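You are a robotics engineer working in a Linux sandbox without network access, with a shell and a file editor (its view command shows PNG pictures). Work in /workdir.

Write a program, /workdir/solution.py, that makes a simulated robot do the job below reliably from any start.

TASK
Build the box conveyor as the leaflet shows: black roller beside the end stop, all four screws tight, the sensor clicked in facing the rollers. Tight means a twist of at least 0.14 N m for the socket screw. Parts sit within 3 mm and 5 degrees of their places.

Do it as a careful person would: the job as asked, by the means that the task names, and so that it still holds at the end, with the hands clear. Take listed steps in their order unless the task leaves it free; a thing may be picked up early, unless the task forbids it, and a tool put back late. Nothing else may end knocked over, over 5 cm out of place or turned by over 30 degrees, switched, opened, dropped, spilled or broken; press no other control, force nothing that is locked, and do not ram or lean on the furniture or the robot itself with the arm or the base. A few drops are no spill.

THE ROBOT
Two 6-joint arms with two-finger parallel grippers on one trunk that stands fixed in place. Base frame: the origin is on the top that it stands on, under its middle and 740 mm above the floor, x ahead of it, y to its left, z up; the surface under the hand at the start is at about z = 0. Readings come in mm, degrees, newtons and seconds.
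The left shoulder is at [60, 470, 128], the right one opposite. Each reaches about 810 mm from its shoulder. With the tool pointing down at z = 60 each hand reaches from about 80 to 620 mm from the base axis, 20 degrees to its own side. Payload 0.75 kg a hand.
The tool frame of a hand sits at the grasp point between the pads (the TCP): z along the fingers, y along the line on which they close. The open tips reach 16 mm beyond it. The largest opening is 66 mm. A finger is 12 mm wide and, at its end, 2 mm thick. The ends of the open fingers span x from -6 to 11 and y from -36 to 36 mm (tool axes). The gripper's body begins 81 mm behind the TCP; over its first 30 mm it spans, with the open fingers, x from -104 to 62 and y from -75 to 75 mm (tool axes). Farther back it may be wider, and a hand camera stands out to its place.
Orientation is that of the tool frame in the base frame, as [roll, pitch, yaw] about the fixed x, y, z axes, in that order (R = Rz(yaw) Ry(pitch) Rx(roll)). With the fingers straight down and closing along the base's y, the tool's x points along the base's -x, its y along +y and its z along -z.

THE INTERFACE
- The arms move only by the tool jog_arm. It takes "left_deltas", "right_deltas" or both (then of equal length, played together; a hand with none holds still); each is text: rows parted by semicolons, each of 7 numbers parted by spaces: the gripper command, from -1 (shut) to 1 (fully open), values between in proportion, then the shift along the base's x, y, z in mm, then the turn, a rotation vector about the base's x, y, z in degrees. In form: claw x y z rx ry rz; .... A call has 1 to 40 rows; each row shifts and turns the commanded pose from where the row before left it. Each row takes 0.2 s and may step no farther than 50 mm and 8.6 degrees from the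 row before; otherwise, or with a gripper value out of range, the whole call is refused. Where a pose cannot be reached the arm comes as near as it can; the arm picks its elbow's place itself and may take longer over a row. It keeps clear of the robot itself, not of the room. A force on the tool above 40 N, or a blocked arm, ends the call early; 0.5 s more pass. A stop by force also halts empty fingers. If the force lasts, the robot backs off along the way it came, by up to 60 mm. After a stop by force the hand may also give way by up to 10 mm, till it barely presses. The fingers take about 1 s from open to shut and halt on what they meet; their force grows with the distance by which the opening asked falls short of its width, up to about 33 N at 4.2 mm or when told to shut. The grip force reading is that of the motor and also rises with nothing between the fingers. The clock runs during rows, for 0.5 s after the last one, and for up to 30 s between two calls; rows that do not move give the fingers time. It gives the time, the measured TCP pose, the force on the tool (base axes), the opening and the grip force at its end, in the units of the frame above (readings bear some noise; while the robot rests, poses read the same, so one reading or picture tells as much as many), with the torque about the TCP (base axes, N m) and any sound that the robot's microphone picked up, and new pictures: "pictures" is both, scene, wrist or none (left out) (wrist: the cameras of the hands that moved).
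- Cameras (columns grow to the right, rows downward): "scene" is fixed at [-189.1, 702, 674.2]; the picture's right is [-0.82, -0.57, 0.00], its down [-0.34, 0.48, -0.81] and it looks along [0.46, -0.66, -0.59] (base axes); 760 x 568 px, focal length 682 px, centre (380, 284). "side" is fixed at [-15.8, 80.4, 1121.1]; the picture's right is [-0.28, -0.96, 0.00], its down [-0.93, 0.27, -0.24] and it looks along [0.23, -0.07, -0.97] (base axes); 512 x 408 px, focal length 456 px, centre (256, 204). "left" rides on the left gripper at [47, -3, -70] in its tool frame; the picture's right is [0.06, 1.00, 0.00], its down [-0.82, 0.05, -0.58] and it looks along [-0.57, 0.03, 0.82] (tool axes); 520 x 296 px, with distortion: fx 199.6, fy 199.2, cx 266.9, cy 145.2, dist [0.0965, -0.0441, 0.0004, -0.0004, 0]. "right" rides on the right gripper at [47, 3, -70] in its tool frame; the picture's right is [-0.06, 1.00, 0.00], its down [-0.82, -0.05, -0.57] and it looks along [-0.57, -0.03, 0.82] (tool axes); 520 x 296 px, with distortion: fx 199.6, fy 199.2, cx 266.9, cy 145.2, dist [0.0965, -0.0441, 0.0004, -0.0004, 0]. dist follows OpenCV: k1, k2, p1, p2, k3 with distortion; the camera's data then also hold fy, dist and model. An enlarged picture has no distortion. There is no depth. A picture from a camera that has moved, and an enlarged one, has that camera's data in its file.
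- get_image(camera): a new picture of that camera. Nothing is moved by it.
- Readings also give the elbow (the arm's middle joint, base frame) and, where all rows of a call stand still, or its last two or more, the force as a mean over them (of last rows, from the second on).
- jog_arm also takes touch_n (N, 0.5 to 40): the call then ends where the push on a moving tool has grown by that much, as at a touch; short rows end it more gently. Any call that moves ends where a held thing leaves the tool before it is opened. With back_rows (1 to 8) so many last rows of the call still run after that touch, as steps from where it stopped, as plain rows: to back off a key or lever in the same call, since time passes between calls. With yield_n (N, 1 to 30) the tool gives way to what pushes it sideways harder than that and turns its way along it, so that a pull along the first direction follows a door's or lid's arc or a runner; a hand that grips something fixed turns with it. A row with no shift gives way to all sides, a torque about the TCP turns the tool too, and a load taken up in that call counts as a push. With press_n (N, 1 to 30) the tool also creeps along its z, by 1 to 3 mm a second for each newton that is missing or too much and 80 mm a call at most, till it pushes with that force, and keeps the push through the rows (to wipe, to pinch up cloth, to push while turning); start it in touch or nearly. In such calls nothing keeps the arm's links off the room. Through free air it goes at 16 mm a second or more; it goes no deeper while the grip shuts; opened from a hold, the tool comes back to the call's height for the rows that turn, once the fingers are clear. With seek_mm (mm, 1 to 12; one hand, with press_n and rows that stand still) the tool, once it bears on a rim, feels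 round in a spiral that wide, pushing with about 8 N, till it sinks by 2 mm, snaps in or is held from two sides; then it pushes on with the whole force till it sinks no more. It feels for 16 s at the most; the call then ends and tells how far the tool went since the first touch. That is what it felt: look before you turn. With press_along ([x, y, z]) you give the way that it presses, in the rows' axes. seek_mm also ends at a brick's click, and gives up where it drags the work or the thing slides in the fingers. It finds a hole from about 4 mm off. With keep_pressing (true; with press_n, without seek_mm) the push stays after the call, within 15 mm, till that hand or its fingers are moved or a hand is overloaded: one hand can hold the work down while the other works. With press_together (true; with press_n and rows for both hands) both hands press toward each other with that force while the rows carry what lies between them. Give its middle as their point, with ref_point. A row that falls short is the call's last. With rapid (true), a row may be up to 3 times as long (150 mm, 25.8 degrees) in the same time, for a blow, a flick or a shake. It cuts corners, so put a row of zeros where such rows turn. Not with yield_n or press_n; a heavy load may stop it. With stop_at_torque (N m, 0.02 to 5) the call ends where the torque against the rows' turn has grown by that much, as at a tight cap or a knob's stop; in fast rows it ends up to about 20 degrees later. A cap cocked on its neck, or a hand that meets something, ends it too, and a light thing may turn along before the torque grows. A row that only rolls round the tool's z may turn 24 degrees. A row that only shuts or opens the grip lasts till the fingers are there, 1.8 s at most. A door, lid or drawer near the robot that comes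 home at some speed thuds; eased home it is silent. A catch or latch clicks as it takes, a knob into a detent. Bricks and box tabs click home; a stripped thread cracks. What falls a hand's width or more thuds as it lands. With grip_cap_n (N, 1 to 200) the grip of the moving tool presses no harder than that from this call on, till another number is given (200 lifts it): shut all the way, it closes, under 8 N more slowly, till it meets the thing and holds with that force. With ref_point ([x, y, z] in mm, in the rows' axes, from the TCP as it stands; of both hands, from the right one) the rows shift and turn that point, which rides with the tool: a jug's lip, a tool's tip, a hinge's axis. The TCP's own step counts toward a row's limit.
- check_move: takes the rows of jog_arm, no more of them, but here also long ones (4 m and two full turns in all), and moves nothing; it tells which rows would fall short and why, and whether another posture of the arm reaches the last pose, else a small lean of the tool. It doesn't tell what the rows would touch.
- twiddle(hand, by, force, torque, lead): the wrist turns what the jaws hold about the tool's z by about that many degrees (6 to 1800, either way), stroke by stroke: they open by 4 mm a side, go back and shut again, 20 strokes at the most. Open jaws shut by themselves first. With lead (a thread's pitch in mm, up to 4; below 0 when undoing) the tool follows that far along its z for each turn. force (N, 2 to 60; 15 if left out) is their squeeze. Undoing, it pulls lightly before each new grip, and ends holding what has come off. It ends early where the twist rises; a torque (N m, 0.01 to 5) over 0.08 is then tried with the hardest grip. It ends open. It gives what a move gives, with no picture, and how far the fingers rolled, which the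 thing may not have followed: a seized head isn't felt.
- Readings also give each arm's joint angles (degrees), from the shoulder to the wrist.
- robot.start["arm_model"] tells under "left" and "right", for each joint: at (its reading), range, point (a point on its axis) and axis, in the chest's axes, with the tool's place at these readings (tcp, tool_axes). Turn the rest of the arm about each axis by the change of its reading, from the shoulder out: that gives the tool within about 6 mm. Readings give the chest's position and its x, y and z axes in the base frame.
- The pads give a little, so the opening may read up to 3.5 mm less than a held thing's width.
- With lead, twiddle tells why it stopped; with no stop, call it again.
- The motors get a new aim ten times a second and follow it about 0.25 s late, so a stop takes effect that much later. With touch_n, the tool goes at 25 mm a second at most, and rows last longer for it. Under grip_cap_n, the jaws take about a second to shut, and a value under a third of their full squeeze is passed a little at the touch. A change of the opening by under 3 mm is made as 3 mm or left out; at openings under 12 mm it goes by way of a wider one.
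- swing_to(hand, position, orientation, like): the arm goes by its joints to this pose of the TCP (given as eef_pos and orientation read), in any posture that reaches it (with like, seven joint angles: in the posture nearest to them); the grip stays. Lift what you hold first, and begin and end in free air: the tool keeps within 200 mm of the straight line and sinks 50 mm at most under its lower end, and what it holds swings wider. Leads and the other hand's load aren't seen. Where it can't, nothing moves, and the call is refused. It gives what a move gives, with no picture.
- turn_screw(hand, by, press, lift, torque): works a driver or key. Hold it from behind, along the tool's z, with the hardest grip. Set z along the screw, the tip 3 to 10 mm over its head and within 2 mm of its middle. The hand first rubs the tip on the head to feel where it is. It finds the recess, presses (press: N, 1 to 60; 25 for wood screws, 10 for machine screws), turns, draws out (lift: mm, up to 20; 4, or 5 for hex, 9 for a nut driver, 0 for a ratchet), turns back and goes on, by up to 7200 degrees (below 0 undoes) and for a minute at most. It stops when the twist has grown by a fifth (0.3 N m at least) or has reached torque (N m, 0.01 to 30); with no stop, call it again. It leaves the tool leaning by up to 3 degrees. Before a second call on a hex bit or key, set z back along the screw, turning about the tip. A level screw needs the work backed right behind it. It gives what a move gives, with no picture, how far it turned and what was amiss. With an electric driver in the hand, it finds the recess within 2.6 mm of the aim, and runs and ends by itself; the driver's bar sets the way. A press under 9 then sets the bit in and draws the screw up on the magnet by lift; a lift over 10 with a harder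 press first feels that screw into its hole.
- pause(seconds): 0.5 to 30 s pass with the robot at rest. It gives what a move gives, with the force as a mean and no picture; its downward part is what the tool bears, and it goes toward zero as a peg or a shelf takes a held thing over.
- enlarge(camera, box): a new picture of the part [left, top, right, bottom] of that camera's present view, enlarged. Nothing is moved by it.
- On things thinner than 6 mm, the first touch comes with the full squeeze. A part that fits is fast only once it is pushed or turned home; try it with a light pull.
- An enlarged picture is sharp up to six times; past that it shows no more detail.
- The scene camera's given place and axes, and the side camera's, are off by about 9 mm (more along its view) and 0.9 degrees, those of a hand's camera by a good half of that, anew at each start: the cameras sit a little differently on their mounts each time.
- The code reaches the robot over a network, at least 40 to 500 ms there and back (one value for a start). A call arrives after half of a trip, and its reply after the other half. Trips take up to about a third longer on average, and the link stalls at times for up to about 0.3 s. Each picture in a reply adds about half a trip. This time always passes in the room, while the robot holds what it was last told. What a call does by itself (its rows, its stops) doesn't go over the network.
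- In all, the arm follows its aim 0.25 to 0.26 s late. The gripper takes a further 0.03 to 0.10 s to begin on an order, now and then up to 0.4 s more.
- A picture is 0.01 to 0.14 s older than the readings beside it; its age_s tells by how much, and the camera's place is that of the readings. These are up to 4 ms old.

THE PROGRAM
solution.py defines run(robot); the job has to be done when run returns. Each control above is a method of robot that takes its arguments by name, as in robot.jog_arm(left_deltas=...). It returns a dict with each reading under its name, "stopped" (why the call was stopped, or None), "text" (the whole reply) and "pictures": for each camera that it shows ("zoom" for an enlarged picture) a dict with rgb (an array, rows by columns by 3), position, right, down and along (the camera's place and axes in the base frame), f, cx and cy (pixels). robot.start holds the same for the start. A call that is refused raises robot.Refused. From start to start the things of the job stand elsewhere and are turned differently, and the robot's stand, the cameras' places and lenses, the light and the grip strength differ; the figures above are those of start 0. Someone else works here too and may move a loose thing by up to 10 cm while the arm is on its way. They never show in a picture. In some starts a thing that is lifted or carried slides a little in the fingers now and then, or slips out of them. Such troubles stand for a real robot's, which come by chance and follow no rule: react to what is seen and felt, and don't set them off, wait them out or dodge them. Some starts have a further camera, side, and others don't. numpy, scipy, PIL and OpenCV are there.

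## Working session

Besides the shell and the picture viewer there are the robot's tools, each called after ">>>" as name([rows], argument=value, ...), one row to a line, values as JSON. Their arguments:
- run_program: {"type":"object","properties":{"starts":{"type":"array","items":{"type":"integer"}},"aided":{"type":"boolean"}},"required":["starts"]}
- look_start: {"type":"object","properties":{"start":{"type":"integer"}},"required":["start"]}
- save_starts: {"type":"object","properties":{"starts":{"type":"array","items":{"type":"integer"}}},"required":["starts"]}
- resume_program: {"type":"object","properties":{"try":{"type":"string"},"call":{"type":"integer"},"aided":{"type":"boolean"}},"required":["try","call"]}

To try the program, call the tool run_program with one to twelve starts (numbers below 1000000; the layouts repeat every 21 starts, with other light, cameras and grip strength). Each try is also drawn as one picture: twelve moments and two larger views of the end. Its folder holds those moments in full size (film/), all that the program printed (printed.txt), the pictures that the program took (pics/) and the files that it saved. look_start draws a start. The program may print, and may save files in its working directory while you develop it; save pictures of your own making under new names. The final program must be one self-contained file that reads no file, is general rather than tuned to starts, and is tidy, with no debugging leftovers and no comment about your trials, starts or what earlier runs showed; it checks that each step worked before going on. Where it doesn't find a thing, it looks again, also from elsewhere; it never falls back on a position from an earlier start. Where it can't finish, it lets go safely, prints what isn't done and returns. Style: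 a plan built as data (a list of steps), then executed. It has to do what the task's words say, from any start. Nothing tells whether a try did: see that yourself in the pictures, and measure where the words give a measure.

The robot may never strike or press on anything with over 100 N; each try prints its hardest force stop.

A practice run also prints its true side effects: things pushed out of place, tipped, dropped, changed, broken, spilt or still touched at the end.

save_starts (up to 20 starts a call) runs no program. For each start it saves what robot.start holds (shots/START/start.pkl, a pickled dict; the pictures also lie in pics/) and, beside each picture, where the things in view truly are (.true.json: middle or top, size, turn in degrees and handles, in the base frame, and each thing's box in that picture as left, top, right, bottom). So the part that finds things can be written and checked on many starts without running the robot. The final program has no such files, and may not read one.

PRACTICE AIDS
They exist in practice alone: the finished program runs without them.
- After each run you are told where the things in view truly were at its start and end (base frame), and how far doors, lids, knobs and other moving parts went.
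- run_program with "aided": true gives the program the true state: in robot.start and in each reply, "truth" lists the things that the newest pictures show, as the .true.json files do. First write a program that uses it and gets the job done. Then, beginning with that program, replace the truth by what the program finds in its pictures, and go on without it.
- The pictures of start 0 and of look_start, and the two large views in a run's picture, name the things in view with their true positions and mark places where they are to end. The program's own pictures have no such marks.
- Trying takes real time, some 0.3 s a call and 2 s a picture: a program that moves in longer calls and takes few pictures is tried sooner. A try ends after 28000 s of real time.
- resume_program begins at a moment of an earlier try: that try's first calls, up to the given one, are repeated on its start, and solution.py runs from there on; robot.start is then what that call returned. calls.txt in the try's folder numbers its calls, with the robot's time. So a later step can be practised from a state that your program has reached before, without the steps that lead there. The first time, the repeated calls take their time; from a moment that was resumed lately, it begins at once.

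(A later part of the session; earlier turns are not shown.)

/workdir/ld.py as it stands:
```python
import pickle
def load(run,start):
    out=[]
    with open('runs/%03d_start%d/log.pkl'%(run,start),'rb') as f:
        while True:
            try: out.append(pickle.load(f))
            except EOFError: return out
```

>>> run_program(starts=[85,86,87,90,91,92,93,95], aided=true)

```text
start 85: the program ran to its end; ended at 1458 s after 1284 calls; force stops 1, the hardest at 40 N; side effects: none; picture: runs/048_start85/film.png
truly, at the start (base frame, mm): steel roller middle [323.0, 443.0, 17.0], turned 148.0 degrees; steel roller middle [280.0, 334.0, 22.0], turned -90.0 degrees; steel roller middle [280.0, 286.0, 22.0], turned -90.0 degrees; steel roller middle [285.0, 193.0, 20.0], turned 155.0 degrees; steel roller middle [475.0, 322.0, 22.0], turned -87.0 degrees; steel roller middle [478.0, 274.0, 22.0], turned -87.0 degrees; brake roller middle [481.0, 226.0, 22.0], turned -87.0 degrees; guide rail middle [442.0, -11.0, 19.0], turned -82.0 degrees; guide rail middle [501.0, -3.0, 19.0], turned -82.0 degrees; end stop middle [492.0, -327.0, 16.0], turned -88.0 degrees; socket screw middle [128.0, -182.0, 18.0], turned -57.0 degrees; socket screw middle [149.0, -214.0, 18.0], turned -57.0 degrees; socket screw middle [170.0, -246.0, 18.0], turned -57.0 degrees; socket screw middle [258.0, -409.0, 5.0], turned -92.0 degrees; box sensor middle [346.0, -405.0, 11.0], turned 22.0 degrees; hex driver middle [213.0, -313.0, 65.0], turned -57.0 degrees
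truly, at the end (base frame, mm): steel roller middle [303.0, -65.0, 40.0], turned 90.0 degrees; steel roller middle [304.0, 35.0, 40.0], turned 90.0 degrees; steel roller middle [302.0, -15.0, 40.0], turned 90.0 degrees; steel roller middle [304.0, -115.0, 40.0], turned 90.0 degrees; steel roller middle [303.0, 85.0, 40.0], turned 90.0 degrees; steel roller middle [304.0, 135.0, 40.0], turned 90.0 degrees; brake roller middle [303.0, -165.0, 40.0], turned 90.0 degrees; guide rail middle [372.0, -15.0, 57.0], turned -90.0 degrees; guide rail middle [234.0, -15.0, 57.0], turned -90.0 degrees; end stop middle [303.0, -205.0, 56.0], turned -90.0 degrees; socket screw middle [372.0, 110.0, 58.0], turned -55.0 degrees; socket screw middle [372.0, -140.0, 58.0], turned 87.0 degrees; socket screw middle [234.0, -140.0, 58.0], turned -173.0 degrees; socket screw middle [234.0, 110.0, 58.0], turned -157.0 degrees; box sensor middle [399.0, -40.0, 66.0], turned -90.0 degrees; roller rest middle [478.0, 273.0, 14.0], turned -86.0 degrees
84 55 35 33 30 34 41 36 65 54 35 48 144 40 153 35 152 62 157 30 76 40 9

start 86: the program ran to its end; ended at 1854 s after 1282 calls; force stops 0; side effects: none; picture: runs/048_start86/film.png
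truly, at the start (base frame, mm): steel roller middle [442.0, 415.0, 14.0], turned -109.0 degrees; steel roller middle [216.0, 295.0, 22.0], turned -84.0 degrees; steel roller middle [221.0, 247.0, 22.0], turned -84.0 degrees; steel roller middle [226.0, 200.0, 22.0], turned -84.0 degrees; steel roller middle [462.0, 302.0, 22.0], turned -110.0 degrees; steel roller middle [445.0, 257.0, 22.0], turned -110.0 degrees; brake roller middle [429.0, 212.0, 22.0], turned -110.0 degrees; guide rail middle [449.0, -28.0, 19.0], turned -98.0 degrees; guide rail middle [521.0, -34.0, 19.0], turned -92.0 degrees; end stop middle [469.0, -256.0, 16.0], turned -86.0 degrees; socket screw middle [310.0, -387.0, 18.0], turned -102.0 degrees; socket screw middle [302.0, -424.0, 18.0], turned -102.0 degrees; socket screw middle [199.0, -409.0, 5.0], turned 126.0 degrees; socket screw middle [213.0, -556.0, 5.0], turned 161.0 degrees; box sensor middle [479.0, -429.0, 11.0], turned 168.0 degrees; roller rest middle [218.0, 271.0, 14.0], turned -84.0 degrees
truly, at the end (base frame, mm): steel roller middle [304.0, -115.0, 40.0], turned 90.0 degrees; steel roller middle [303.0, 85.0, 40.0], turned -90.0 degrees; steel roller middle [302.0, 35.0, 40.0], turned -90.0 degrees; steel roller middle [303.0, -165.0, 40.0], turned -90.0 degrees; steel roller middle [303.0, -65.0, 40.0], turned -90.0 degrees; steel roller middle [303.0, -15.0, 40.0], turned -90.0 degrees; brake roller middle [304.0, -215.0, 40.0], turned -90.0 degrees; guide rail middle [372.0, -65.0, 57.0], turned -90.0 degrees; guide rail middle [234.0, -65.0, 57.0], turned -90.0 degrees; end stop middle [303.0, -255.0, 56.0], turned 90.0 degrees; socket screw middle [372.0, 60.0, 58.0], turned 27.0 degrees; socket screw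 middle [372.0, -190.0, 58.0], turned -81.0 degrees; socket screw middle [234.0, -190.0, 58.0], turned -132.0 degrees; socket screw middle [234.0, 60.0, 58.0], turned -171.0 degrees; box sensor middle [399.0, -90.0, 66.0], turned -90.0 degrees; hex driver middle [310.0, -540.0, 65.0], turned -102.0 degrees
97 0 74 43 45 37 35 41 90 44 41 38 166 47 200 95 188 187 181 44 121 24 6

start 87: the program ran to its end; ended at 1734 s after 1207 calls; force stops 1, the hardest at 40 N; side effects: none; picture: runs/048_start87/film.png
truly, at the start (base frame, mm): steel roller middle [334.0, 479.0, 14.0], turned -100.0 degrees; steel roller middle [203.0, 305.0, 22.0], turned -86.0 degrees; steel roller middle [206.0, 258.0, 22.0], turned -86.0 degrees; steel roller middle [210.0, 210.0, 22.0], turned -86.0 degrees; steel roller middle [530.0, 378.0, 18.0], turned -65.0 degrees; steel roller middle [510.0, 298.0, 22.0], turned -101.0 degrees; brake roller middle [470.0, 188.0, 14.0], turned -91.0 degrees; guide rail middle [432.0, -15.0, 15.0], turned 99.0 degrees; guide rail middle [526.0, -20.0, 19.0], turned -90.0 degrees; end stop middle [504.0, -275.0, 16.0], turned -83.0 degrees; socket screw middle [425.0, -259.0, 5.0], turned 20.0 degrees; socket screw middle [368.0, -248.0, 5.0], turned 12.0 degrees; socket screw middle [235.0, -339.0, 18.0], turned -92.0 degrees; socket screw middle [234.0, -377.0, 18.0], turned -92.0 degrees; box sensor middle [375.0, -309.0, 11.0], turned 70.0 degrees; rail rest middle [496.0, -20.0, 6.0], turned -90.0 degrees
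truly, at the end (base frame, mm): steel roller middle [302.0, -15.0, 40.0], turned -90.0 degrees; steel roller middle [303.0, 85.0, 40.0], turned 90.0 degrees; steel roller middle [304.0, 135.0, 40.0], turned 90.0 degrees; steel roller middle [303.0, 35.0, 40.0], turned -90.0 degrees; steel roller middle [303.0, -65.0, 40.0], turned -90.0 degrees; steel roller middle [302.0, -115.0, 40.0], turned -90.0 degrees; brake roller middle [303.0, -165.0, 40.0], turned -90.0 degrees; guide rail middle [234.0, -15.0, 57.0], turned 90.0 degrees; guide rail middle [372.0, -15.0, 57.0], turned -90.0 degrees; end stop middle [303.0, -205.0, 56.0], turned -90.0 degrees; socket screw middle [372.0, 110.0, 58.0], turned -137.0 degrees; socket screw middle [234.0, 110.0, 58.0], turned -172.0 degrees; socket screw middle [372.0, -140.0, 58.0], turned -120.0 degrees; socket screw middle [234.0, -140.0, 58.0], turned -25.0 degrees; box sensor middle [399.0, -40.0, 66.0], turned -89.0 degrees; hex driver middle [232.0, -420.0, 65.0], turned -92.0 degrees
99 0 69 48 44 45 41 44 84 48 42 41 201 51 204 44 201 46 199 39 101 26 7

start 90: the program ran to its end; ended at 1537 s after 1245 calls; force stops 0; side effects: none; picture: runs/048_start90/film.png
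truly, at the start (base frame, mm): steel roller middle [220.0, 376.0, 17.0], turned 140.0 degrees; steel roller middle [179.0, 274.0, 22.0], turned -86.0 degrees; steel roller middle [182.0, 226.0, 22.0], turned -86.0 degrees; steel roller middle [186.0, 179.0, 22.0], turned -86.0 degrees; steel roller middle [446.0, 285.0, 22.0], turned -99.0 degrees; steel roller middle [439.0, 238.0, 22.0], turned -99.0 degrees; brake roller middle [432.0, 190.0, 22.0], turned -99.0 degrees; guide rail middle [407.0, -30.0, 19.0], turned -96.0 degrees; guide rail middle [466.0, -36.0, 19.0], turned -96.0 degrees; end stop middle [341.0, -329.0, 16.0], turned -78.0 degrees; socket screw middle [244.0, -301.0, 5.0], turned -121.0 degrees; socket screw middle [235.0, -338.0, 10.0], turned 76.0 degrees; box sensor middle [418.0, -455.0, 11.0], turned -21.0 degrees; rail rest middle [436.0, -33.0, 6.0], turned -96.0 degrees; roller rest middle [439.0, 238.0, 14.0], turned -99.0 degrees; roller rest middle [181.0, 250.0, 14.0], turned -86.0 degrees
truly, at the end (base frame, mm): steel roller middle [252.0, -115.0, 40.0], turned -90.0 degrees; steel roller middle [254.0, -165.0, 40.0], turned -90.0 degrees; steel roller middle [253.0, 85.0, 40.0], turned -90.0 degrees; steel roller middle [253.0, 35.0, 40.0], turned 90.0 degrees; steel roller middle [252.0, -65.0, 40.0], turned -90.0 degrees; steel roller middle [252.0, -15.0, 40.0], turned -90.0 degrees; brake roller middle [253.0, -215.0, 40.0], turned 90.0 degrees; guide rail middle [322.0, -65.0, 57.0], turned -90.0 degrees; guide rail middle [184.0, -65.0, 57.0], turned -90.0 degrees; end stop middle [253.0, -255.0, 56.0], turned -90.0 degrees; socket screw middle [184.0, 60.0, 58.0], turned -99.0 degrees; socket screw middle [184.0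, -190.0, 58.0], turned -94.0 degrees; socket screw middle [322.0, -190.0, 58.0], turned 18.0 degrees; socket screw middle [322.0, 60.0, 58.0], turned 49.0 degrees; box sensor middle [349.0, -90.0, 66.0], turned -90.0 degrees; hex driver middle [229.0, -520.0, 65.0], turned -80.0 degrees
91 0 68 38 31 33 33 33 67 40 35 35 140 45 185 65 150 66 177 34 131 21 6

start 91: the program ran to its end; ended at 1380 s after 1180 calls; force stops 0; side effects: none; picture: runs/048_start91/film.png
truly, at the start (base frame, mm): steel roller middle [356.0, 462.0, 14.0], turned 16.0 degrees; steel roller middle [225.0, 355.0, 22.0], turned -106.0 degrees; steel roller middle [211.0, 309.0, 22.0], turned -106.0 degrees; steel roller middle [198.0, 263.0, 22.0], turned -106.0 degrees; steel roller middle [417.0, 341.0, 22.0], turned -91.0 degrees; steel roller middle [416.0, 293.0, 22.0], turned -91.0 degrees; brake roller middle [429.0, 225.0, 20.0], turned 60.0 degrees; guide rail middle [181.0, 31.0, 7.0], turned 79.0 degrees; guide rail middle [521.0, -32.0, 19.0], turned -90.0 degrees; end stop middle [405.0, -281.0, 16.0], turned -129.0 degrees; socket screw middle [170.0, -229.0, 18.0], turned -81.0 degrees; socket screw middle [176.0, -266.0, 18.0], turned -81.0 degrees; socket screw middle [182.0, -304.0, 18.0], turned -81.0 degrees; socket screw middle [323.0, -483.0, 5.0], turned 60.0 degrees; box sensor middle [400.0, -359.0, 11.0], turned 122.0 degrees; roller rest middle [416.0, 293.0, 14.0], turned -91.0 degrees
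truly, at the end (base frame, mm): steel roller middle [304.0, -115.0, 40.0], turned -90.0 degrees; steel roller middle [303.0, 135.0, 40.0], turned 90.0 degrees; steel roller middle [303.0, 85.0, 40.0], turned 90.0 degrees; steel roller middle [304.0, 35.0, 40.0], turned -90.0 degrees; steel roller middle [303.0, -65.0, 40.0], turned -90.0 degrees; steel roller middle [303.0, -15.0, 40.0], turned -90.0 degrees; brake roller middle [302.0, -165.0, 40.0], turned -90.0 degrees; guide rail middle [372.0, -15.0, 57.0], turned -90.0 degrees; guide rail middle [234.0, -15.0, 57.0], turned -90.0 degrees; end stop middle [303.0, -205.0, 56.0], turned -90.0 degrees; socket screw middle [372.0, -140.0, 58.0], turned 12.0 degrees; socket screw middle [372.0, 110.0, 58.0], turned -57.0 degrees; socket screw middle [234.0, -140.0, 58.0], turned -176.0 degrees; socket screw middle [234.0, 110.0, 58.0], turned -159.0 degrees; box sensor middle [399.0, -40.0, 66.0], turned -90.0 degrees; roller rest middle [416.0, 293.0, 14.0], turned -91.0 degrees
86 0 67 30 36 31 36 29 71 39 33 37 154 39 155 35 135 69 139 31 84 26 9

start 92: the program ran to its end; ended at 1457 s after 1231 calls; force stops 0; side effects: none; picture: runs/048_start92/film.png
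truly, at the start (base frame, mm): steel roller middle [299.0, 509.0, 14.0], turned -70.0 degrees; steel roller middle [267.0, 362.0, 22.0], turned -112.0 degrees; steel roller middle [249.0, 318.0, 22.0], turned -112.0 degrees; steel roller middle [231.0, 273.0, 22.0], turned -112.0 degrees; steel roller middle [466.0, 417.0, 18.0], turned -129.0 degrees; steel roller middle [509.0, 339.0, 22.0], turned -73.0 degrees; brake roller middle [523.0, 293.0, 22.0], turned -73.0 degrees; guide rail middle [435.0, 64.0, 19.0], turned -91.0 degrees; guide rail middle [495.0, 62.0, 19.0], turned -91.0 degrees; end stop middle [414.0, -254.0, 16.0], turned -70.0 degrees; socket screw middle [211.0, -222.0, 18.0], turned -95.0 degrees; socket screw middle [207.0, -260.0, 18.0], turned -95.0 degrees; socket screw middle [258.0, -458.0, 5.0], turned 140.0 degrees; socket screw middle [200.0, -336.0, 18.0], turned -95.0 degrees; box sensor middle [492.0, -324.0, 11.0], turned -74.0 degrees; rail rest middle [465.0, 63.0, 6.0], turned -91.0 degrees
truly, at the end (base frame, mm): steel roller middle [303.0, -65.0, 40.0], turned 90.0 degrees; steel roller middle [303.0, 185.0, 40.0], turned -90.0 degrees; steel roller middle [303.0, 135.0, 40.0], turned -90.0 degrees; steel roller middle [304.0, -15.0, 40.0], turned -90.0 degrees; steel roller middle [303.0, 35.0, 40.0], turned -90.0 degrees; steel roller middle [303.0, 85.0, 40.0], turned -90.0 degrees; brake roller middle [303.0, -115.0, 40.0], turned -90.0 degrees; guide rail middle [234.0, 35.0, 57.0], turned -90.0 degrees; guide rail middle [372.0, 35.0, 57.0], turned -90.0 degrees; end stop middle [303.0, -155.0, 56.0], turned -90.0 degrees; socket screw middle [234.0, -90.0, 58.0], turned -140.0 degrees; socket screw middle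 [372.0, -90.0, 58.0], turned 129.0 degrees; socket screw middle [234.0, 160.0, 58.0], turned -121.0 degrees; box sensor middle [399.0, 10.0, 66.0], turned -90.0 degrees; roller rest middle [509.0, 339.0, 14.0], turned -73.0 degrees; hex driver middle [196.0, -380.0, 65.0], turned -95.0 degrees
88 0 76 30 33 32 27 27 36 64 61 40 142 41 147 34 158 67 168 57 94 20 7

start 93: the program ran to its end; ended at 1585 s after 1273 calls; force stops 0; side effects: none; picture: runs/048_start93/film.png
truly, at the start (base frame, mm): steel roller middle [309.0, 492.0, 14.0], turned -109.0 degrees; steel roller middle [275.0, 327.0, 22.0], turned -104.0 degrees; steel roller middle [263.0, 280.0, 22.0], turned -104.0 degrees; steel roller middle [252.0, 234.0, 22.0], turned -104.0 degrees; steel roller middle [518.0, 341.0, 22.0], turned -120.0 degrees; steel roller middle [494.0, 300.0, 22.0], turned -120.0 degrees; brake roller middle [471.0, 258.0, 22.0], turned -120.0 degrees; guide rail middle [331.0, 8.0, 16.0], turned 86.0 degrees; guide rail middle [498.0, -58.0, 19.0], turned 101.0 degrees; end stop middle [427.0, -296.0, 16.0], turned -137.0 degrees; socket screw middle [272.0, -328.0, 18.0], turned -91.0 degrees; socket screw middle [151.0, -152.0, 5.0], turned -94.0 degrees; socket screw middle [271.0, -404.0, 18.0], turned -91.0 degrees; socket screw middle [214.0, -376.0, 5.0], turned 52.0 degrees; box sensor middle [573.0, -336.0, 11.0], turned 110.0 degrees; roller rest middle [269.0, 304.0, 14.0], turned -104.0 degrees
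truly, at the end (base frame, mm): steel roller middle [304.0, -65.0, 40.0], turned 90.0 degrees; steel roller middle [302.0, -15.0, 40.0], turned -90.0 degrees; steel roller middle [302.0, 85.0, 40.0], turned -90.0 degrees; steel roller middle [302.0, 35.0, 40.0], turned 90.0 degrees; steel roller middle [302.0, -115.0, 40.0], turned -90.0 degrees; steel roller middle [303.0, 135.0, 40.0], turned -90.0 degrees; brake roller middle [303.0, -165.0, 40.0], turned 90.0 degrees; guide rail middle [372.0, -15.0, 57.0], turned -90.0 degrees; guide rail middle [234.0, -15.0, 57.0], turned 90.0 degrees; end stop middle [303.0, -205.0, 56.0], turned 90.0 degrees; socket screw middle [372.0, 110.0, 58.0], turned -25.0 degrees; socket screw middle [234.0, -140.0, 58.0], turned -43.0 degrees; socket screw middle [372.0, -140.0, 58.0], turned -49.0 degrees; socket screw middle [234.0, 110.0, 58.0], turned -67.0 degrees; box sensor middle [399.0, -40.0, 66.0], turned -90.0 degrees; hex driver middle [270.0, -483.0, 65.0], turned -91.0 degrees
89 57 44 33 33 41 29 36 67 66 35 38 148 43 157 56 173 66 170 39 122 23 6

start 95: the program ran to its end; ended at 1509 s after 1301 calls; force stops 0; side effects: none; picture: runs/048_start95/film.png
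truly, at the start (base frame, mm): steel roller middle [284.0, 403.0, 18.0], turned -30.0 degrees; steel roller middle [242.0, 306.0, 22.0], turned -89.0 degrees; steel roller middle [243.0, 258.0, 22.0], turned -89.0 degrees; steel roller middle [248.0, 167.0, 18.0], turned -179.0 degrees; steel roller middle [470.0, 319.0, 18.0], turned 151.0 degrees; steel roller middle [445.0, 231.0, 22.0], turned -88.0 degrees; brake roller middle [447.0, 183.0, 22.0], turned -88.0 degrees; guide rail middle [384.0, -92.0, 14.0], turned 80.0 degrees; guide rail middle [479.0, -78.0, 19.0], turned -93.0 degrees; end stop middle [428.0, -319.0, 16.0], turned 68.0 degrees; socket screw middle [264.0, -429.0, 18.0], turned -102.0 degrees; socket screw middle [89.0, -318.0, 5.0], turned 150.0 degrees; socket screw middle [197.0, -560.0, 5.0], turned -88.0 degrees; box sensor middle [341.0, -313.0, 11.0], turned -95.0 degrees; roller rest middle [445.0, 231.0, 14.0], turned -88.0 degrees; roller rest middle [242.0, 282.0, 14.0], turned -89.0 degrees
truly, at the end (base frame, mm): steel roller middle [253.0, -115.0, 40.0], turned -90.0 degrees; steel roller middle [253.0, 35.0, 40.0], turned -90.0 degrees; steel roller middle [252.0, 85.0, 40.0], turned -90.0 degrees; steel roller middle [254.0, -165.0, 40.0], turned -90.0 degrees; steel roller middle [253.0, -65.0, 40.0], turned -90.0 degrees; steel roller middle [253.0, -15.0, 40.0], turned 90.0 degrees; brake roller middle [253.0, -215.0, 40.0], turned -90.0 degrees; guide rail middle [184.0, -65.0, 57.0], turned 90.0 degrees; guide rail middle [322.0, -65.0, 57.0], turned 90.0 degrees; end stop middle [253.0, -255.0, 56.0], turned 90.0 degrees; socket screw middle [184.0, -190.0, 58.0], turned -22.0 degrees; socket screw middle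 [322.0, -190.0, 58.0], turned 61.0 degrees; socket screw middle [322.0, 60.0, 58.0], turned -70.0 degrees; socket screw middle [184.0, 60.0, 58.0], turned -72.0 degrees; box sensor middle [349.0, -90.0, 66.0], turned -90.0 degrees; hex driver middle [273.0, -543.0, 65.0], turned -103.0 degrees
84 0 69 37 32 38 31 25 60 39 40 38 126 62 151 63 142 94 137 33 174 19 6
```

```bash
cd /workdir; for d in runs/048_start*; do echo == $d; grep '!!' $d/notes.txt | cut -c1-150; done
```

```text
== runs/048_start85
1265 1426s !! click in the sensor: the right arm was stopped: stopped in row 3 (right hand): the force on the tool passed its limit at 40 N (the readi
== runs/048_start86
705 1012s !! set screw 3: the right hand cannot get there
707 1015s !! set screw 3: the right hand cannot get there
918 1290s !! set screw 4: the right hand cannot get there
921 1295s !! set screw 4: the right hand cannot get there
927 1311s !! set screw 4: the right hand cannot get there
935 1326s !! set screw 4: the right hand cannot get there
== runs/048_start87
1204 1725s !! click in the sensor: the right arm was stopped: stopped in row 3 (right hand): the force on the tool passed its limit at 40 N (the readi
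== runs/048_start90
== runs/048_start91
== runs/048_start92
51 125s !! seat steel roller 1: the steel roller is not where it was
348 430s !! seat rail 2: the left arm was stopped: stopped in row 6 (left hand): the held thing left the tool; the commanded pose is now the measured 
1110 1294s !! seat the end stop: the right arm was stopped: stopped in row 6 (right hand): the held thing left the tool; the commanded pose is now the
== runs/048_start93
== runs/048_start95
```

```bash
cd /workdir; sed -n '/STEP 17/,/STEP 18/p' runs/048_start86/notes.txt | grep -v '   move\|   open' | cut -c1-200; sed -n '/STEP 19/,/STEP 20/p' runs/048_start92/notes.txt | cut -c1-200 | head -32
```

```text
916 1286s STEP 17 set screw 4
916 1286s  plan right screw 215.6 -558.0 5.7 cost 19 tilt 17 hold 12 0 12 0 -85 0 open 28 spot 94 -229 6
918 1290s !! set screw 4: the right hand cannot get there
919 1292s  plan right screw 215.6 -558.0 5.7 cost 17 tilt 17 hold 12 0 12 0 -85 0 open 28 spot 418 -398 6
921 1295s !! set screw 4: the right hand cannot get there
921 1295s  plan right screw 215.6 -558.0 5.7 cost 19 tilt 17 hold 12 0 12 0 -85 0 open 21 spot 125 -252 6
925 1307s   confirm True screw 216.7 -558.2 6.0 err 3.7 -2.2 1.0 fits scr:0.75/112/1.0
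925 1307s  aside 296.3 -465.0 -0.3 False
925 1307s  rake right 216.7 -558.2 6.0 way -13.7 -12.2 truth [213.0, -556.0, 5.0, 80]
927 1311s !! set screw 4: the right hand cannot get there
929 1315s  plan right screw 216.7 -558.2 6.0 cost 28 tilt 17 hold 12 0 12 0 -85 0 open 21 spot 121 -207 6
933 1321s   confirm True screw 216.3 -558.2 6.0 err 3.3 -2.2 1.0 fits scr:0.74/113/1.0
933 1321s  aside 296.3 -465.0 -0.3 False
933 1321s  rake right 216.3 -558.2 6.0 way -22.9 -13.8 truth [213.0, -556.0, 5.0, 80]
935 1326s !! set screw 4: the right hand cannot get there
937 1329s  plan right screw 216.3 -558.2 6.0 cost 18 tilt 17 hold 12 0 12 0 -85 0 open 28 spot 119 -225 6
941 1335s   confirm True screw 216.2 -558.1 6.2 err 3.2 -2.1 1.2 fits scr:0.75/112/1.0
941 1335s  aside 296.3 -465.0 -0.3 False
941 1335s  rake right 216.2 -558.1 6.2 way -18.5 4.8 truth [213.0, -556.0, 5.0, 80]
955 1359s   confirm True screw 205.4 -544.5 5.7 err 3.4 -1.5 0.7 fits scr:0.80/121/1.0
960 1366s   confirm True screw 204.6 -544.3 5.8 err 2.6 -1.3 0.8 fits scr:0.73/110/1.0
960 1366s  aside 296.3 -465.0 -0.3 36.0 0.0
972 1389s  plan right screw 204.6 -544.3 5.8 cost 9 tilt 0 hold 12 0 13 -0 -99 -0 open 28 spot 125 -138 6
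977 1401s   confirm True screw 204.8 -544.0 6.0 err 2.8 -1.0 1.0 fits scr:0.78/116/1.0
980 1403s   confirm True screw 204.8 -543.8 6.1 err 2.8 -0.8 1.1 fits scr:0.78/122/1.0
986 1410s   measure True tool 212.9 -554.7 64.1 hold 12.3 1.0 11.8 1.1 -97.3 0.6 err 4.4 -1.2 0.3 S 236.7 58.7 q -15 137 3 59 25 scr:0.78/90/1.0 fra:0.00/0/1.0
990 1422s   measure True tool 112.3 -135.7 62.7 hold 12.9 0.5 12.6 0.9 -99.0 0.5 err 2.9 -2.2 2.7 S 236.7 58.7 q 16 106 5 59 -106 scr:0.78/88/1.0 fra:0.00/0/1.0
998 1431s   confirm True screw 123.3 -138.2 5.5 err 1.3 -2.2 0.5 fits scr:0.82/112/1.0
998 1431s  plan right screw 123.3 -138.2 5.5 cost 8 tilt 41 hold 8 0 21 -0 -140 -0 open 28 spot False
1002 1437s   confirm True screw 124.3 -138.6 5.5 err 2.3 -2.6 0.5 fits scr:0.82/129/0.9
1005 1440s   confirm True screw 124.3 -138.8 5.5 err 2.3 -2.8 0.5 fits scr:0.82/133/0.8
1013 1459s   measure True seat 1.1 0.5 34.8 ends -0.0 -0.3 -0.0 hold 9.9 -0.1 20.7 -0.1 -142.0 -0.5 err 3.4 -0.4 0.9 S 236.8 58.6 q 44 59 -39 71 88 scr:0.83/97/1.0 fra:0.83/707/1.0
1016 1461s   measure True seat -0.3 -0.5 18.0 ends -0.1 0.3 -0.0 hold 8.9 -0.2 20.6 -0.3 -140.5 -0.8 err 3.3 -1.1 1.1 S 236.8 58.7 q 45 60 -37 68 88 scr:0.81/107/1.0 fra:0.83/764/1.0
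1023 1469s   measure True seat 0.1 -1.0 0.3 ends 0.0 0.5 -0.0 hold 9.0 0.3 19.4 0.0 -136.9 0.2 err 1.8 -1.4 0.4 S 236.8 58.7 q 46 63 -40 66 92 scr:0.81/59/1.0 fra:0.83/656/1.0
1028 1474s   home True fra:0.84/532/1.0 scr:0.82/86/1.0 scr:0.82/85/1.0 scr:0.59/81/1.0 scr:0.47/98/0.5
1028 1474s STEP 18 tighten screw 4
1098 1277s STEP 19 seat the end stop
1098 1277s  plan right end stop 417.1 -247.8 16.0 cost 2 tilt 0 hold 2 0 16 -0 -180 -0 open 35 spot False
1099 1278s    open r 35 gap 34.8
1100 1284s    move l tool 299.4 410.2 226.5 miss -0.6 0.3 1.6 F 12 -5 2 
1101 1287s    move r tool 419.5 -248.8 76.6 miss 0.4 -1.7 -0.4 F -13 -9 -1 
1103 1287s   confirm True end stop 416.8 -247.4 15.9 err 2.8 6.6 -0.1 fits end:0.88/361/0.8
1104 1289s    move r tool 418.7 -247.8 52.4 miss 0.2 -1.0 -2.0 F 4 1 5 
1106 1289s   confirm True end stop 416.8 -247.3 15.9 err 2.8 6.7 -0.1 fits end:0.88/394/0.7
1107 1290s    move r tool 418.9 -246.6 39.2 miss 0.4 0.1 -0.8 F 4 2 6 
1108 1291s    move r tool 417.5 -246.7 32.3 miss -1.1 -0.0 0.3 F 4 2 6 
1109 1292s    open r 0 gap 19.2
1110 1294s !! seat the end stop: the right arm was stopped: stopped in row 6 (right hand): the held thing left the tool; the commanded pose is now the measured one
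1111 1295s    open r 0 gap 0.0
1112 1297s    open r 35 gap 35.2
1113 1298s    move r tool 416.2 -247.0 118.4 miss -1.2 -0.8 -2.7 F -1 -2 -9 
1114 1300s    open r 66.00 gap 66.0
1115 1304s    move r tool 368.6 -132.1 213.6 miss 0.9 0.1 -1.4 F -13 -17 -10 
1117 1310s    move r tool 356.9 -110.3 212.5 miss 0.1 -0.1 -2.5 F -4 -6 -1 
1118 1310s   search end stop 2 ['409 -241 16']
1118 1310s  plan right end stop 409.3 -241.5 16.0 cost 2 tilt 0 hold 2 0 16 -0 -180 -0 open 35 spot False
1119 1312s    open r 35 gap 35.2
1120 1315s    move r tool 411.0 -241.2 75.1 miss -0.2 -0.4 -1.9 F 15 10 -1 
1122 1315s   confirm True end stop 408.3 -240.5 16.0 err 2.3 7.5 -0.0 fits end:0.88/364/0.7
1123 1317s    move r tool 410.1 -240.7 52.0 miss 0.1 -0.8 -2.5 F 3 2 6 
1125 1317s   confirm True end stop 408.4 -240.7 15.9 err 2.4 7.3 -0.1 fits end:0.88/395/0.7
1126 1318s    move r tool 410.5 -240.2 39.6 miss 0.5 -0.1 -0.3 F 4 1 6 
1127 1319s    move r tool 410.2 -239.3 31.4 miss 0.1 0.7 -0.5 F 3 2 5 
1128 1320s    open r 0 gap 19.2
1129 1322s    move r tool 409.7 -239.8 74.3 miss -0.4 -0.3 -0.7 F -1 -1 -9 
1130 1325s    move r seat -0.5 -0.5 37.9 ends 0.3 -0.0 -0.1 miss -0.6 0.5 -1.2 F 2 2 6 
1133 1325s   measure True seat -0.3 -0.6 38.5 ends 0.2 -0.0 -0.6 hold 2.4 -0.2 13.4 -0.2 -179.4 1.0 err 0.5 4.7 0.1 S 304.2 -150.6 q 23 87 -1 72 56 end:0.88/481/0.9 fra:0.83/51/1.0
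1134 1326s    move r seat 0.1 -0.6 20.5 ends 0.0 -0.0 -0.2 miss -0.6 -0.0 -0.5 F 3 2 5 
```

```bash
cd /workdir; cat src/d_links.py; sed -n '/STEP 20/,/STEP 21/p' runs/048_start95/notes.txt | grep -v '   move\|   open' | cut -c1-200
```

```text
# ---------------------------------------------------------------- the links of an arm

JOINT_AXES = np.array([Z, Y, Y, Z, Y, Z])
JOINT_RANGES = np.array([(-165, 165), (-60, 77), (36, 165), (-125, 125), (14, 120), (-168, 168)], float)


class Links:
    """Kinematics in these joints: swing, lean from upright, elbow bend, forearm roll, wrist bend, tool roll."""

    def __init__(self, model, chest):
        points = np.array(model["point"], float) + chest
        self.shoulder = points[1]
        self.upper, self.fore = np.linalg.norm(points[3] - points[1]), np.linalg.norm(points[5] - points[3])
        self.hand = np.linalg.norm(model["tcp"] + chest - points[5])

    def chain(self, q):
        """The pose of every joint (it turns about its axis in JOINT_AXES), and of the tool."""
        offsets = [self.shoulder, 0, self.upper * Z, self.fore * Z, 0, 0]
        T, frames = np.eye(4), []
        for offset, axis, angle in zip(offsets, JOINT_AXES, q):
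            T = T @ pose(offset, rot(axis * angle))
            frames.append(T)
        return np.array(frames), T @ shift(z=self.hand)

    def levers(self, frames, tool):
        """The axes of the joints, and the lever of a weight at the tool about each of them, in half metres."""
        axes = np.einsum("jab,jb->ja", frames[:, :3, :3], JOINT_AXES)
        return axes, (np.cross(tool[:3, 3] - frames[:, :3, 3], -Z) * axes).sum(1) / 500

    def elbows(self, q):
        return self.shoulder + self.upper * Rotation.from_euler("ZY", q[:, :2], degrees=True).apply(Z)

    def tools(self, q):
        """The tool's poses for many sets of joint angles."""
        forearm = Rotation.from_euler("ZY", np.c_[q[:, 0], q[:, 1] + q[:, 2]], degrees=True)
        T = np.tile(np.eye(4), (len(q), 1, 1))
        T[:, :3, :3] = (forearm * Rotation.from_euler("ZYZ", q[:, 3:], degrees=True)).as_matrix()
        T[:, :3, 3] = self.elbows(q) + self.fore * forearm.apply(Z) + self.hand * T[:, :3, 2]
        return T

    def joints(self, T):
        """Joint angles for one tool pose or many; the elbow is straight where a pose is too far."""
        x, y, z = np.moveaxis(T[..., :3, 3] - self.hand * T[..., :3, 2] - self.shoulder, -1, 0)
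        swing, span = np.arctan2(y, x), np.sqrt(x * x + y * y + z * z)
        bend = np.arccos(np.clip((span ** 2 - self.upper ** 2 - self.fore ** 2) / (2 * self.upper * self.fore), -1, 1))
        lean = np.arctan2(np.hypot(x, y), z) - np.arctan2(self.fore * np.sin(bend), self.upper + self.fore * np.cos(bend))
        c, s, cp, sp = np.cos(swing), np.sin(swing), np.cos(lean + bend), np.sin(lean + bend)
        forearm = np.stack([np.stack(row, -1) for row in ((c * cp, s * cp, -sp), (-s, c, 0 * c), (c * sp, s * sp, cp))], -2)
        W = forearm @ T[..., :3, :3]
        wrist = [np.arctan2(W[..., 1, 2], W[..., 0, 2]), np.arccos(np.clip(W[..., 2, 2], -1, 1)), np.arctan2(W[..., 2, 1], -W[..., 2, 0])]
        return np.degrees(np.stack([swing, lean, bend] + wrist, -1))

    def fold_room(self, tools, gap):
        """How far the hand stays from the wide berth that the robot keeps round the foot of the arm."""
        balls = np.array([(-7, 0, -131, 76), (-80, 0, -123, 28), (1, gap / 2 + 2, -22, 22), (1, -gap / 2 - 2, -22, 22)])
        centres = balls[:, :3] @ np.swapaxes(tools[:, :3, :3], 1, 2) + tools[:, None, :3, 3]
        return (np.linalg.norm(centres - (*self.shoulder[:2], 22), axis=2) - 125 - balls[:, 3]).min(1)

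    def drawn_in(self, T, share):
        """The pose at the same height, within reach, and by that share nearer to an easy distance from the shoulder."""
        wrist = T[:3, 3] - self.hand * T[:3, 2] - self.shoulder
        out = np.hypot(*wrist[:2])
        wanted = min(out + share * (330 - out), np.sqrt(max(575 ** 2 - wrist[2] ** 2, 200 ** 2)))
        return shift(*wrist[:2] * (wanted / out - 1)) @ T


def hand_balls(gap):
    """Balls (centre and radius, tool axes) that stand for the gripper; on the fingers they are mere points."""
    balls = [(x, 0, z, r) for x, z, r in ((50, -78, 12), (50, -96, 17), (28, -94, 18), (-45, -108, 27), (-75, -110, 28),
                                          (-100, -114, 30), (0, -135, 42), (0, -175, 41), (0, -215, 40))]
    balls += [(-8, y, -96, 25) for y in (-42, -21, 0, 21, 42)]
    for side in (1, -1):
        balls += [(x, side * (gap / 2 + y), z, 0) for x in (-27, -13, 1, 15, 29) for y in (3.5, 25) for z in (-46, -62, -78)]
        balls += [(-5, side * (gap / 2 + 26), -95, 19)]
        for up in (0, 2.5, 5, 8, 12, 16, 21, 26, 32, 39, 47):
            balls += [(x, side * (gap / 2 + y), 16 - up, 0) for x in np.linspace(-3.2 - 0.285 * up, 8 + 0.225 * up, 3)
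                      for y in (0.065 * up, 2 + 0.36 * up)]
    return np.array(balls, float)
1149 1309s STEP 20 set the sensor
1149 1309s  plan right sensor 332.4 -314.5 12.5 cost 4 tilt 32 hold 2 0 10 -98 -98 45 open 39 spot 432 -415 20
1154 1323s   confirm True sensor 333.8 -314.3 12.8 err -7.2 -1.3 1.8 fits sen:0.84/162/1.0
1154 1323s  plan right sensor 333.8 -314.3 12.8 cost 4 tilt 43 hold 6 0 15 -104 -104 38 open 39 spot 424 -402 20
1158 1333s   confirm True sensor 332.5 -314.5 12.6 err -8.5 -1.5 1.6 fits sen:0.87/198/1.0
1158 1333s  plan right sensor 332.5 -314.5 12.6 cost 57 tilt 2 hold 2 -0 10 -77 77 -64 open 39 spot 470 -423 12
1162 1340s   confirm True sensor 332.6 -314.2 12.5 err -8.4 -1.2 1.5 fits sen:0.85/207/1.0
1165 1342s   confirm True sensor 332.8 -314.4 12.4 err -8.2 -1.4 1.4 fits sen:0.84/214/1.0
1171 1348s   measure True tool 334.4 -315.4 66.6 hold 1.6 -0.1 8.5 -77.7 78.1 -63.6 err -8.0 -2.3 2.1 S 345.1 -91.8 q 11 111 -3 54 40 sen:0.87/108/1.0 fra:0.84/138/1.0
1174 1352s   measure True tool 469.4 -421.0 65.5 hold 1.5 0.4 8.7 -77.1 77.5 -64.0 err -9.2 -2.8 2.8 S 345.1 -91.8 q 28 89 2 60 -74 sen:0.80/107/1.0 fra:0.00/0/1.0
1182 1359s   confirm True sensor 470.9 -421.9 12.6 err -9.1 -1.9 1.6 fits sen:0.85/210/1.0
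1182 1359s  plan right sensor 470.9 -421.9 12.6 cost 4 tilt 42 hold 6 0 15 -104 -104 38 open 39 spot 111 -239 20
1186 1370s   confirm True sensor 471.0 -421.9 12.5 err -9.0 -1.9 1.5 fits sen:0.86/208/1.0
1189 1372s   confirm True sensor 471.0 -422.2 12.6 err -9.0 -2.2 1.6 fits sen:0.86/217/0.9
1195 1378s   measure True tool 467.9 -434.3 62.6 hold 6.5 0.0 11.9 -104.3 -105.2 37.5 err -10.1 -2.6 2.1 S 345.1 -91.8 q 32 95 45 65 63 sen:0.88/85/0.8 fra:0.00/0/1.0
1198 1385s   measure True tool 107.5 -239.5 79.7 hold 8.1 -0.3 12.2 -105.9 -106.7 36.0 err -8.0 0.4 0.1 S 345.0 -91.7 q -1 132 -46 61 127 sen:0.87/97/1.0 fra:0.83/184/1.0
1206 1391s   confirm True sensor 112.2 -236.3 19.6 err -6.8 0.7 -0.4 fits sen:0.87/209/1.0
1206 1391s  plan right sensor 112.2 -236.3 19.6 cost 0 tilt 1 hold 2 0 16 127 -127 -0 open 39 spot False
1211 1403s   confirm True sensor 111.0 -236.9 19.5 err -8.0 0.1 -0.5 fits sen:0.82/299/1.0
1214 1405s   confirm True sensor 110.2 -236.8 19.4 err -8.8 0.2 -0.6 fits sen:0.85/323/1.0
1222 1419s   measure True seat -1.8 0.3 31.9 ends -0.0 0.0 -0.0 hold 4.2 -0.0 14.5 127.7 -126.4 -0.2 err -3.7 -1.8 2.0 S 345.0 -91.7 q 38 64 -2 77 57 sen:0.85/293/1.0 fra:0.84/508/1.0
1225 1421s   measure True seat -0.8 0.4 12.9 ends 0.1 -0.0 -0.0 hold 3.5 -0.4 14.5 128.3 -125.5 0.6 err -3.5 -1.9 1.0 S 345.0 -91.7 q 38 66 -2 73 56 sen:0.85/273/1.0 fra:0.84/509/1.0
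1233 1430s   measure True seat -0.4 0.4 -0.2 ends -0.1 0.3 -0.0 hold 3.6 -0.1 15.4 126.6 -126.1 -2.0 err -3.5 -1.3 -0.1 S 345.0 -91.7 q 39 68 -3 71 56 sen:0.85/218/1.0 fra:0.84/509/1.0
1238 1434s   home False fra:0.84/509/1.0 sen:0.85/218/1.0 fra:0.84/509/1.0 sen:0.84/273/1.0 sen:0.69/292/1.0
1242 1439s   home False sen:0.84/273/1.0 sen:0.69/292/1.0 fra:0.81/274/1.0 sen:0.84/269/1.0 sen:0.49/341/1.0
1247 1449s   home False sen:0.84/269/1.0 sen:0.49/341/1.0 fra:0.77/289/1.0 sen:0.80/275/1.0 sen:0.44/346/1.0
1249 1449s   confirm True sensor 345.0 -91.1 68.1 err -4.0 -1.1 1.1 fits sen:0.82/275/1.0
1249 1449s  plan right sensor 345.0 -91.1 68.1 cost 0 tilt 1 hold 2 0 16 127 -127 -0 open 39 spot False
1254 1460s   confirm True sensor 345.3 -91.7 67.6 err -3.7 -1.7 0.6 fits sen:0.84/266/1.0
1257 1463s   confirm True sensor 345.8 -91.6 67.2 err -3.2 -1.6 0.2 fits sen:0.84/286/1.0
1264 1470s   measure True seat -0.7 -0.7 29.6 ends 0.2 0.3 -0.0 hold 2.9 0.2 14.7 126.4 -125.7 -0.6 err -3.6 -2.0 -0.3 S 345.1 -91.8 q 37 65 -2 76 57 sen:0.84/299/1.0 fra:0.85/531/1.0
1267 1471s   measure True seat -0.9 -0.1 12.9 ends 0.0 -0.1 -0.0 hold 2.8 -0.1 14.7 126.8 -126.1 0.3 err -4.1 -1.9 0.0 S 345.1 -91.8 q 38 67 -4 73 57 sen:0.84/272/1.0 fra:0.83/524/1.0
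1273 1476s   measure True seat -0.5 0.5 1.8 ends -0.0 -0.3 -0.0 hold 3.1 0.2 12.8 128.0 -126.0 2.0 err -3.4 -1.3 2.0 S 345.1 -91.8 q 39 68 -4 71 57 sen:0.84/222/1.0 fra:0.83/523/1.0
1278 1479s   home False fra:0.83/524/1.0 sen:0.84/222/1.0 fra:0.83/523/1.0 sen:0.84/270/1.0 sen:0.68/282/1.0
1282 1483s   home True fra:0.83/523/1.0 sen:0.84/270/1.0 sen:0.68/282/1.0 sen:0.86/287/0.8 sen:0.42/357/0.5
1282 1483s STEP 21 click in the sensor
```

```bash
cd /workdir; cat pv.py; python3 pv.py 48 95 4 420 1237 1238 1241 1242 1246 1247 1281 1282
```

```text
# pv.py RUN START cols width calls... : montage of logged pictures
import sys, cv2, numpy as np
from ld import load
L=load(int(sys.argv[1]),int(sys.argv[2])); cols,w=int(sys.argv[3]),int(sys.argv[4]); H=int(w*0.62)
def im(i):
    p=list(L[i][2]['pictures'].values())[0]; a=cv2.imdecode(p['rgb'],1)[:,:,::-1]
    s=min(w/a.shape[1],H/a.shape[0]); a=cv2.resize(a,None,fx=s,fy=s); a=np.pad(a,((0,H-a.shape[0]),(0,w-a.shape[1]),(0,0)))
    return cv2.putText(a.copy(),str(i),(4,16),0,.5,(0,0,255),1)
ims=[im(int(i)) for i in sys.argv[5:]]
while len(ims)%cols: ims.append(ims[0]*0)
cv2.imwrite('o.png',np.vstack([np.hstack(ims[k:k+cols]) for k in range(0,len(ims),cols)]))
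```

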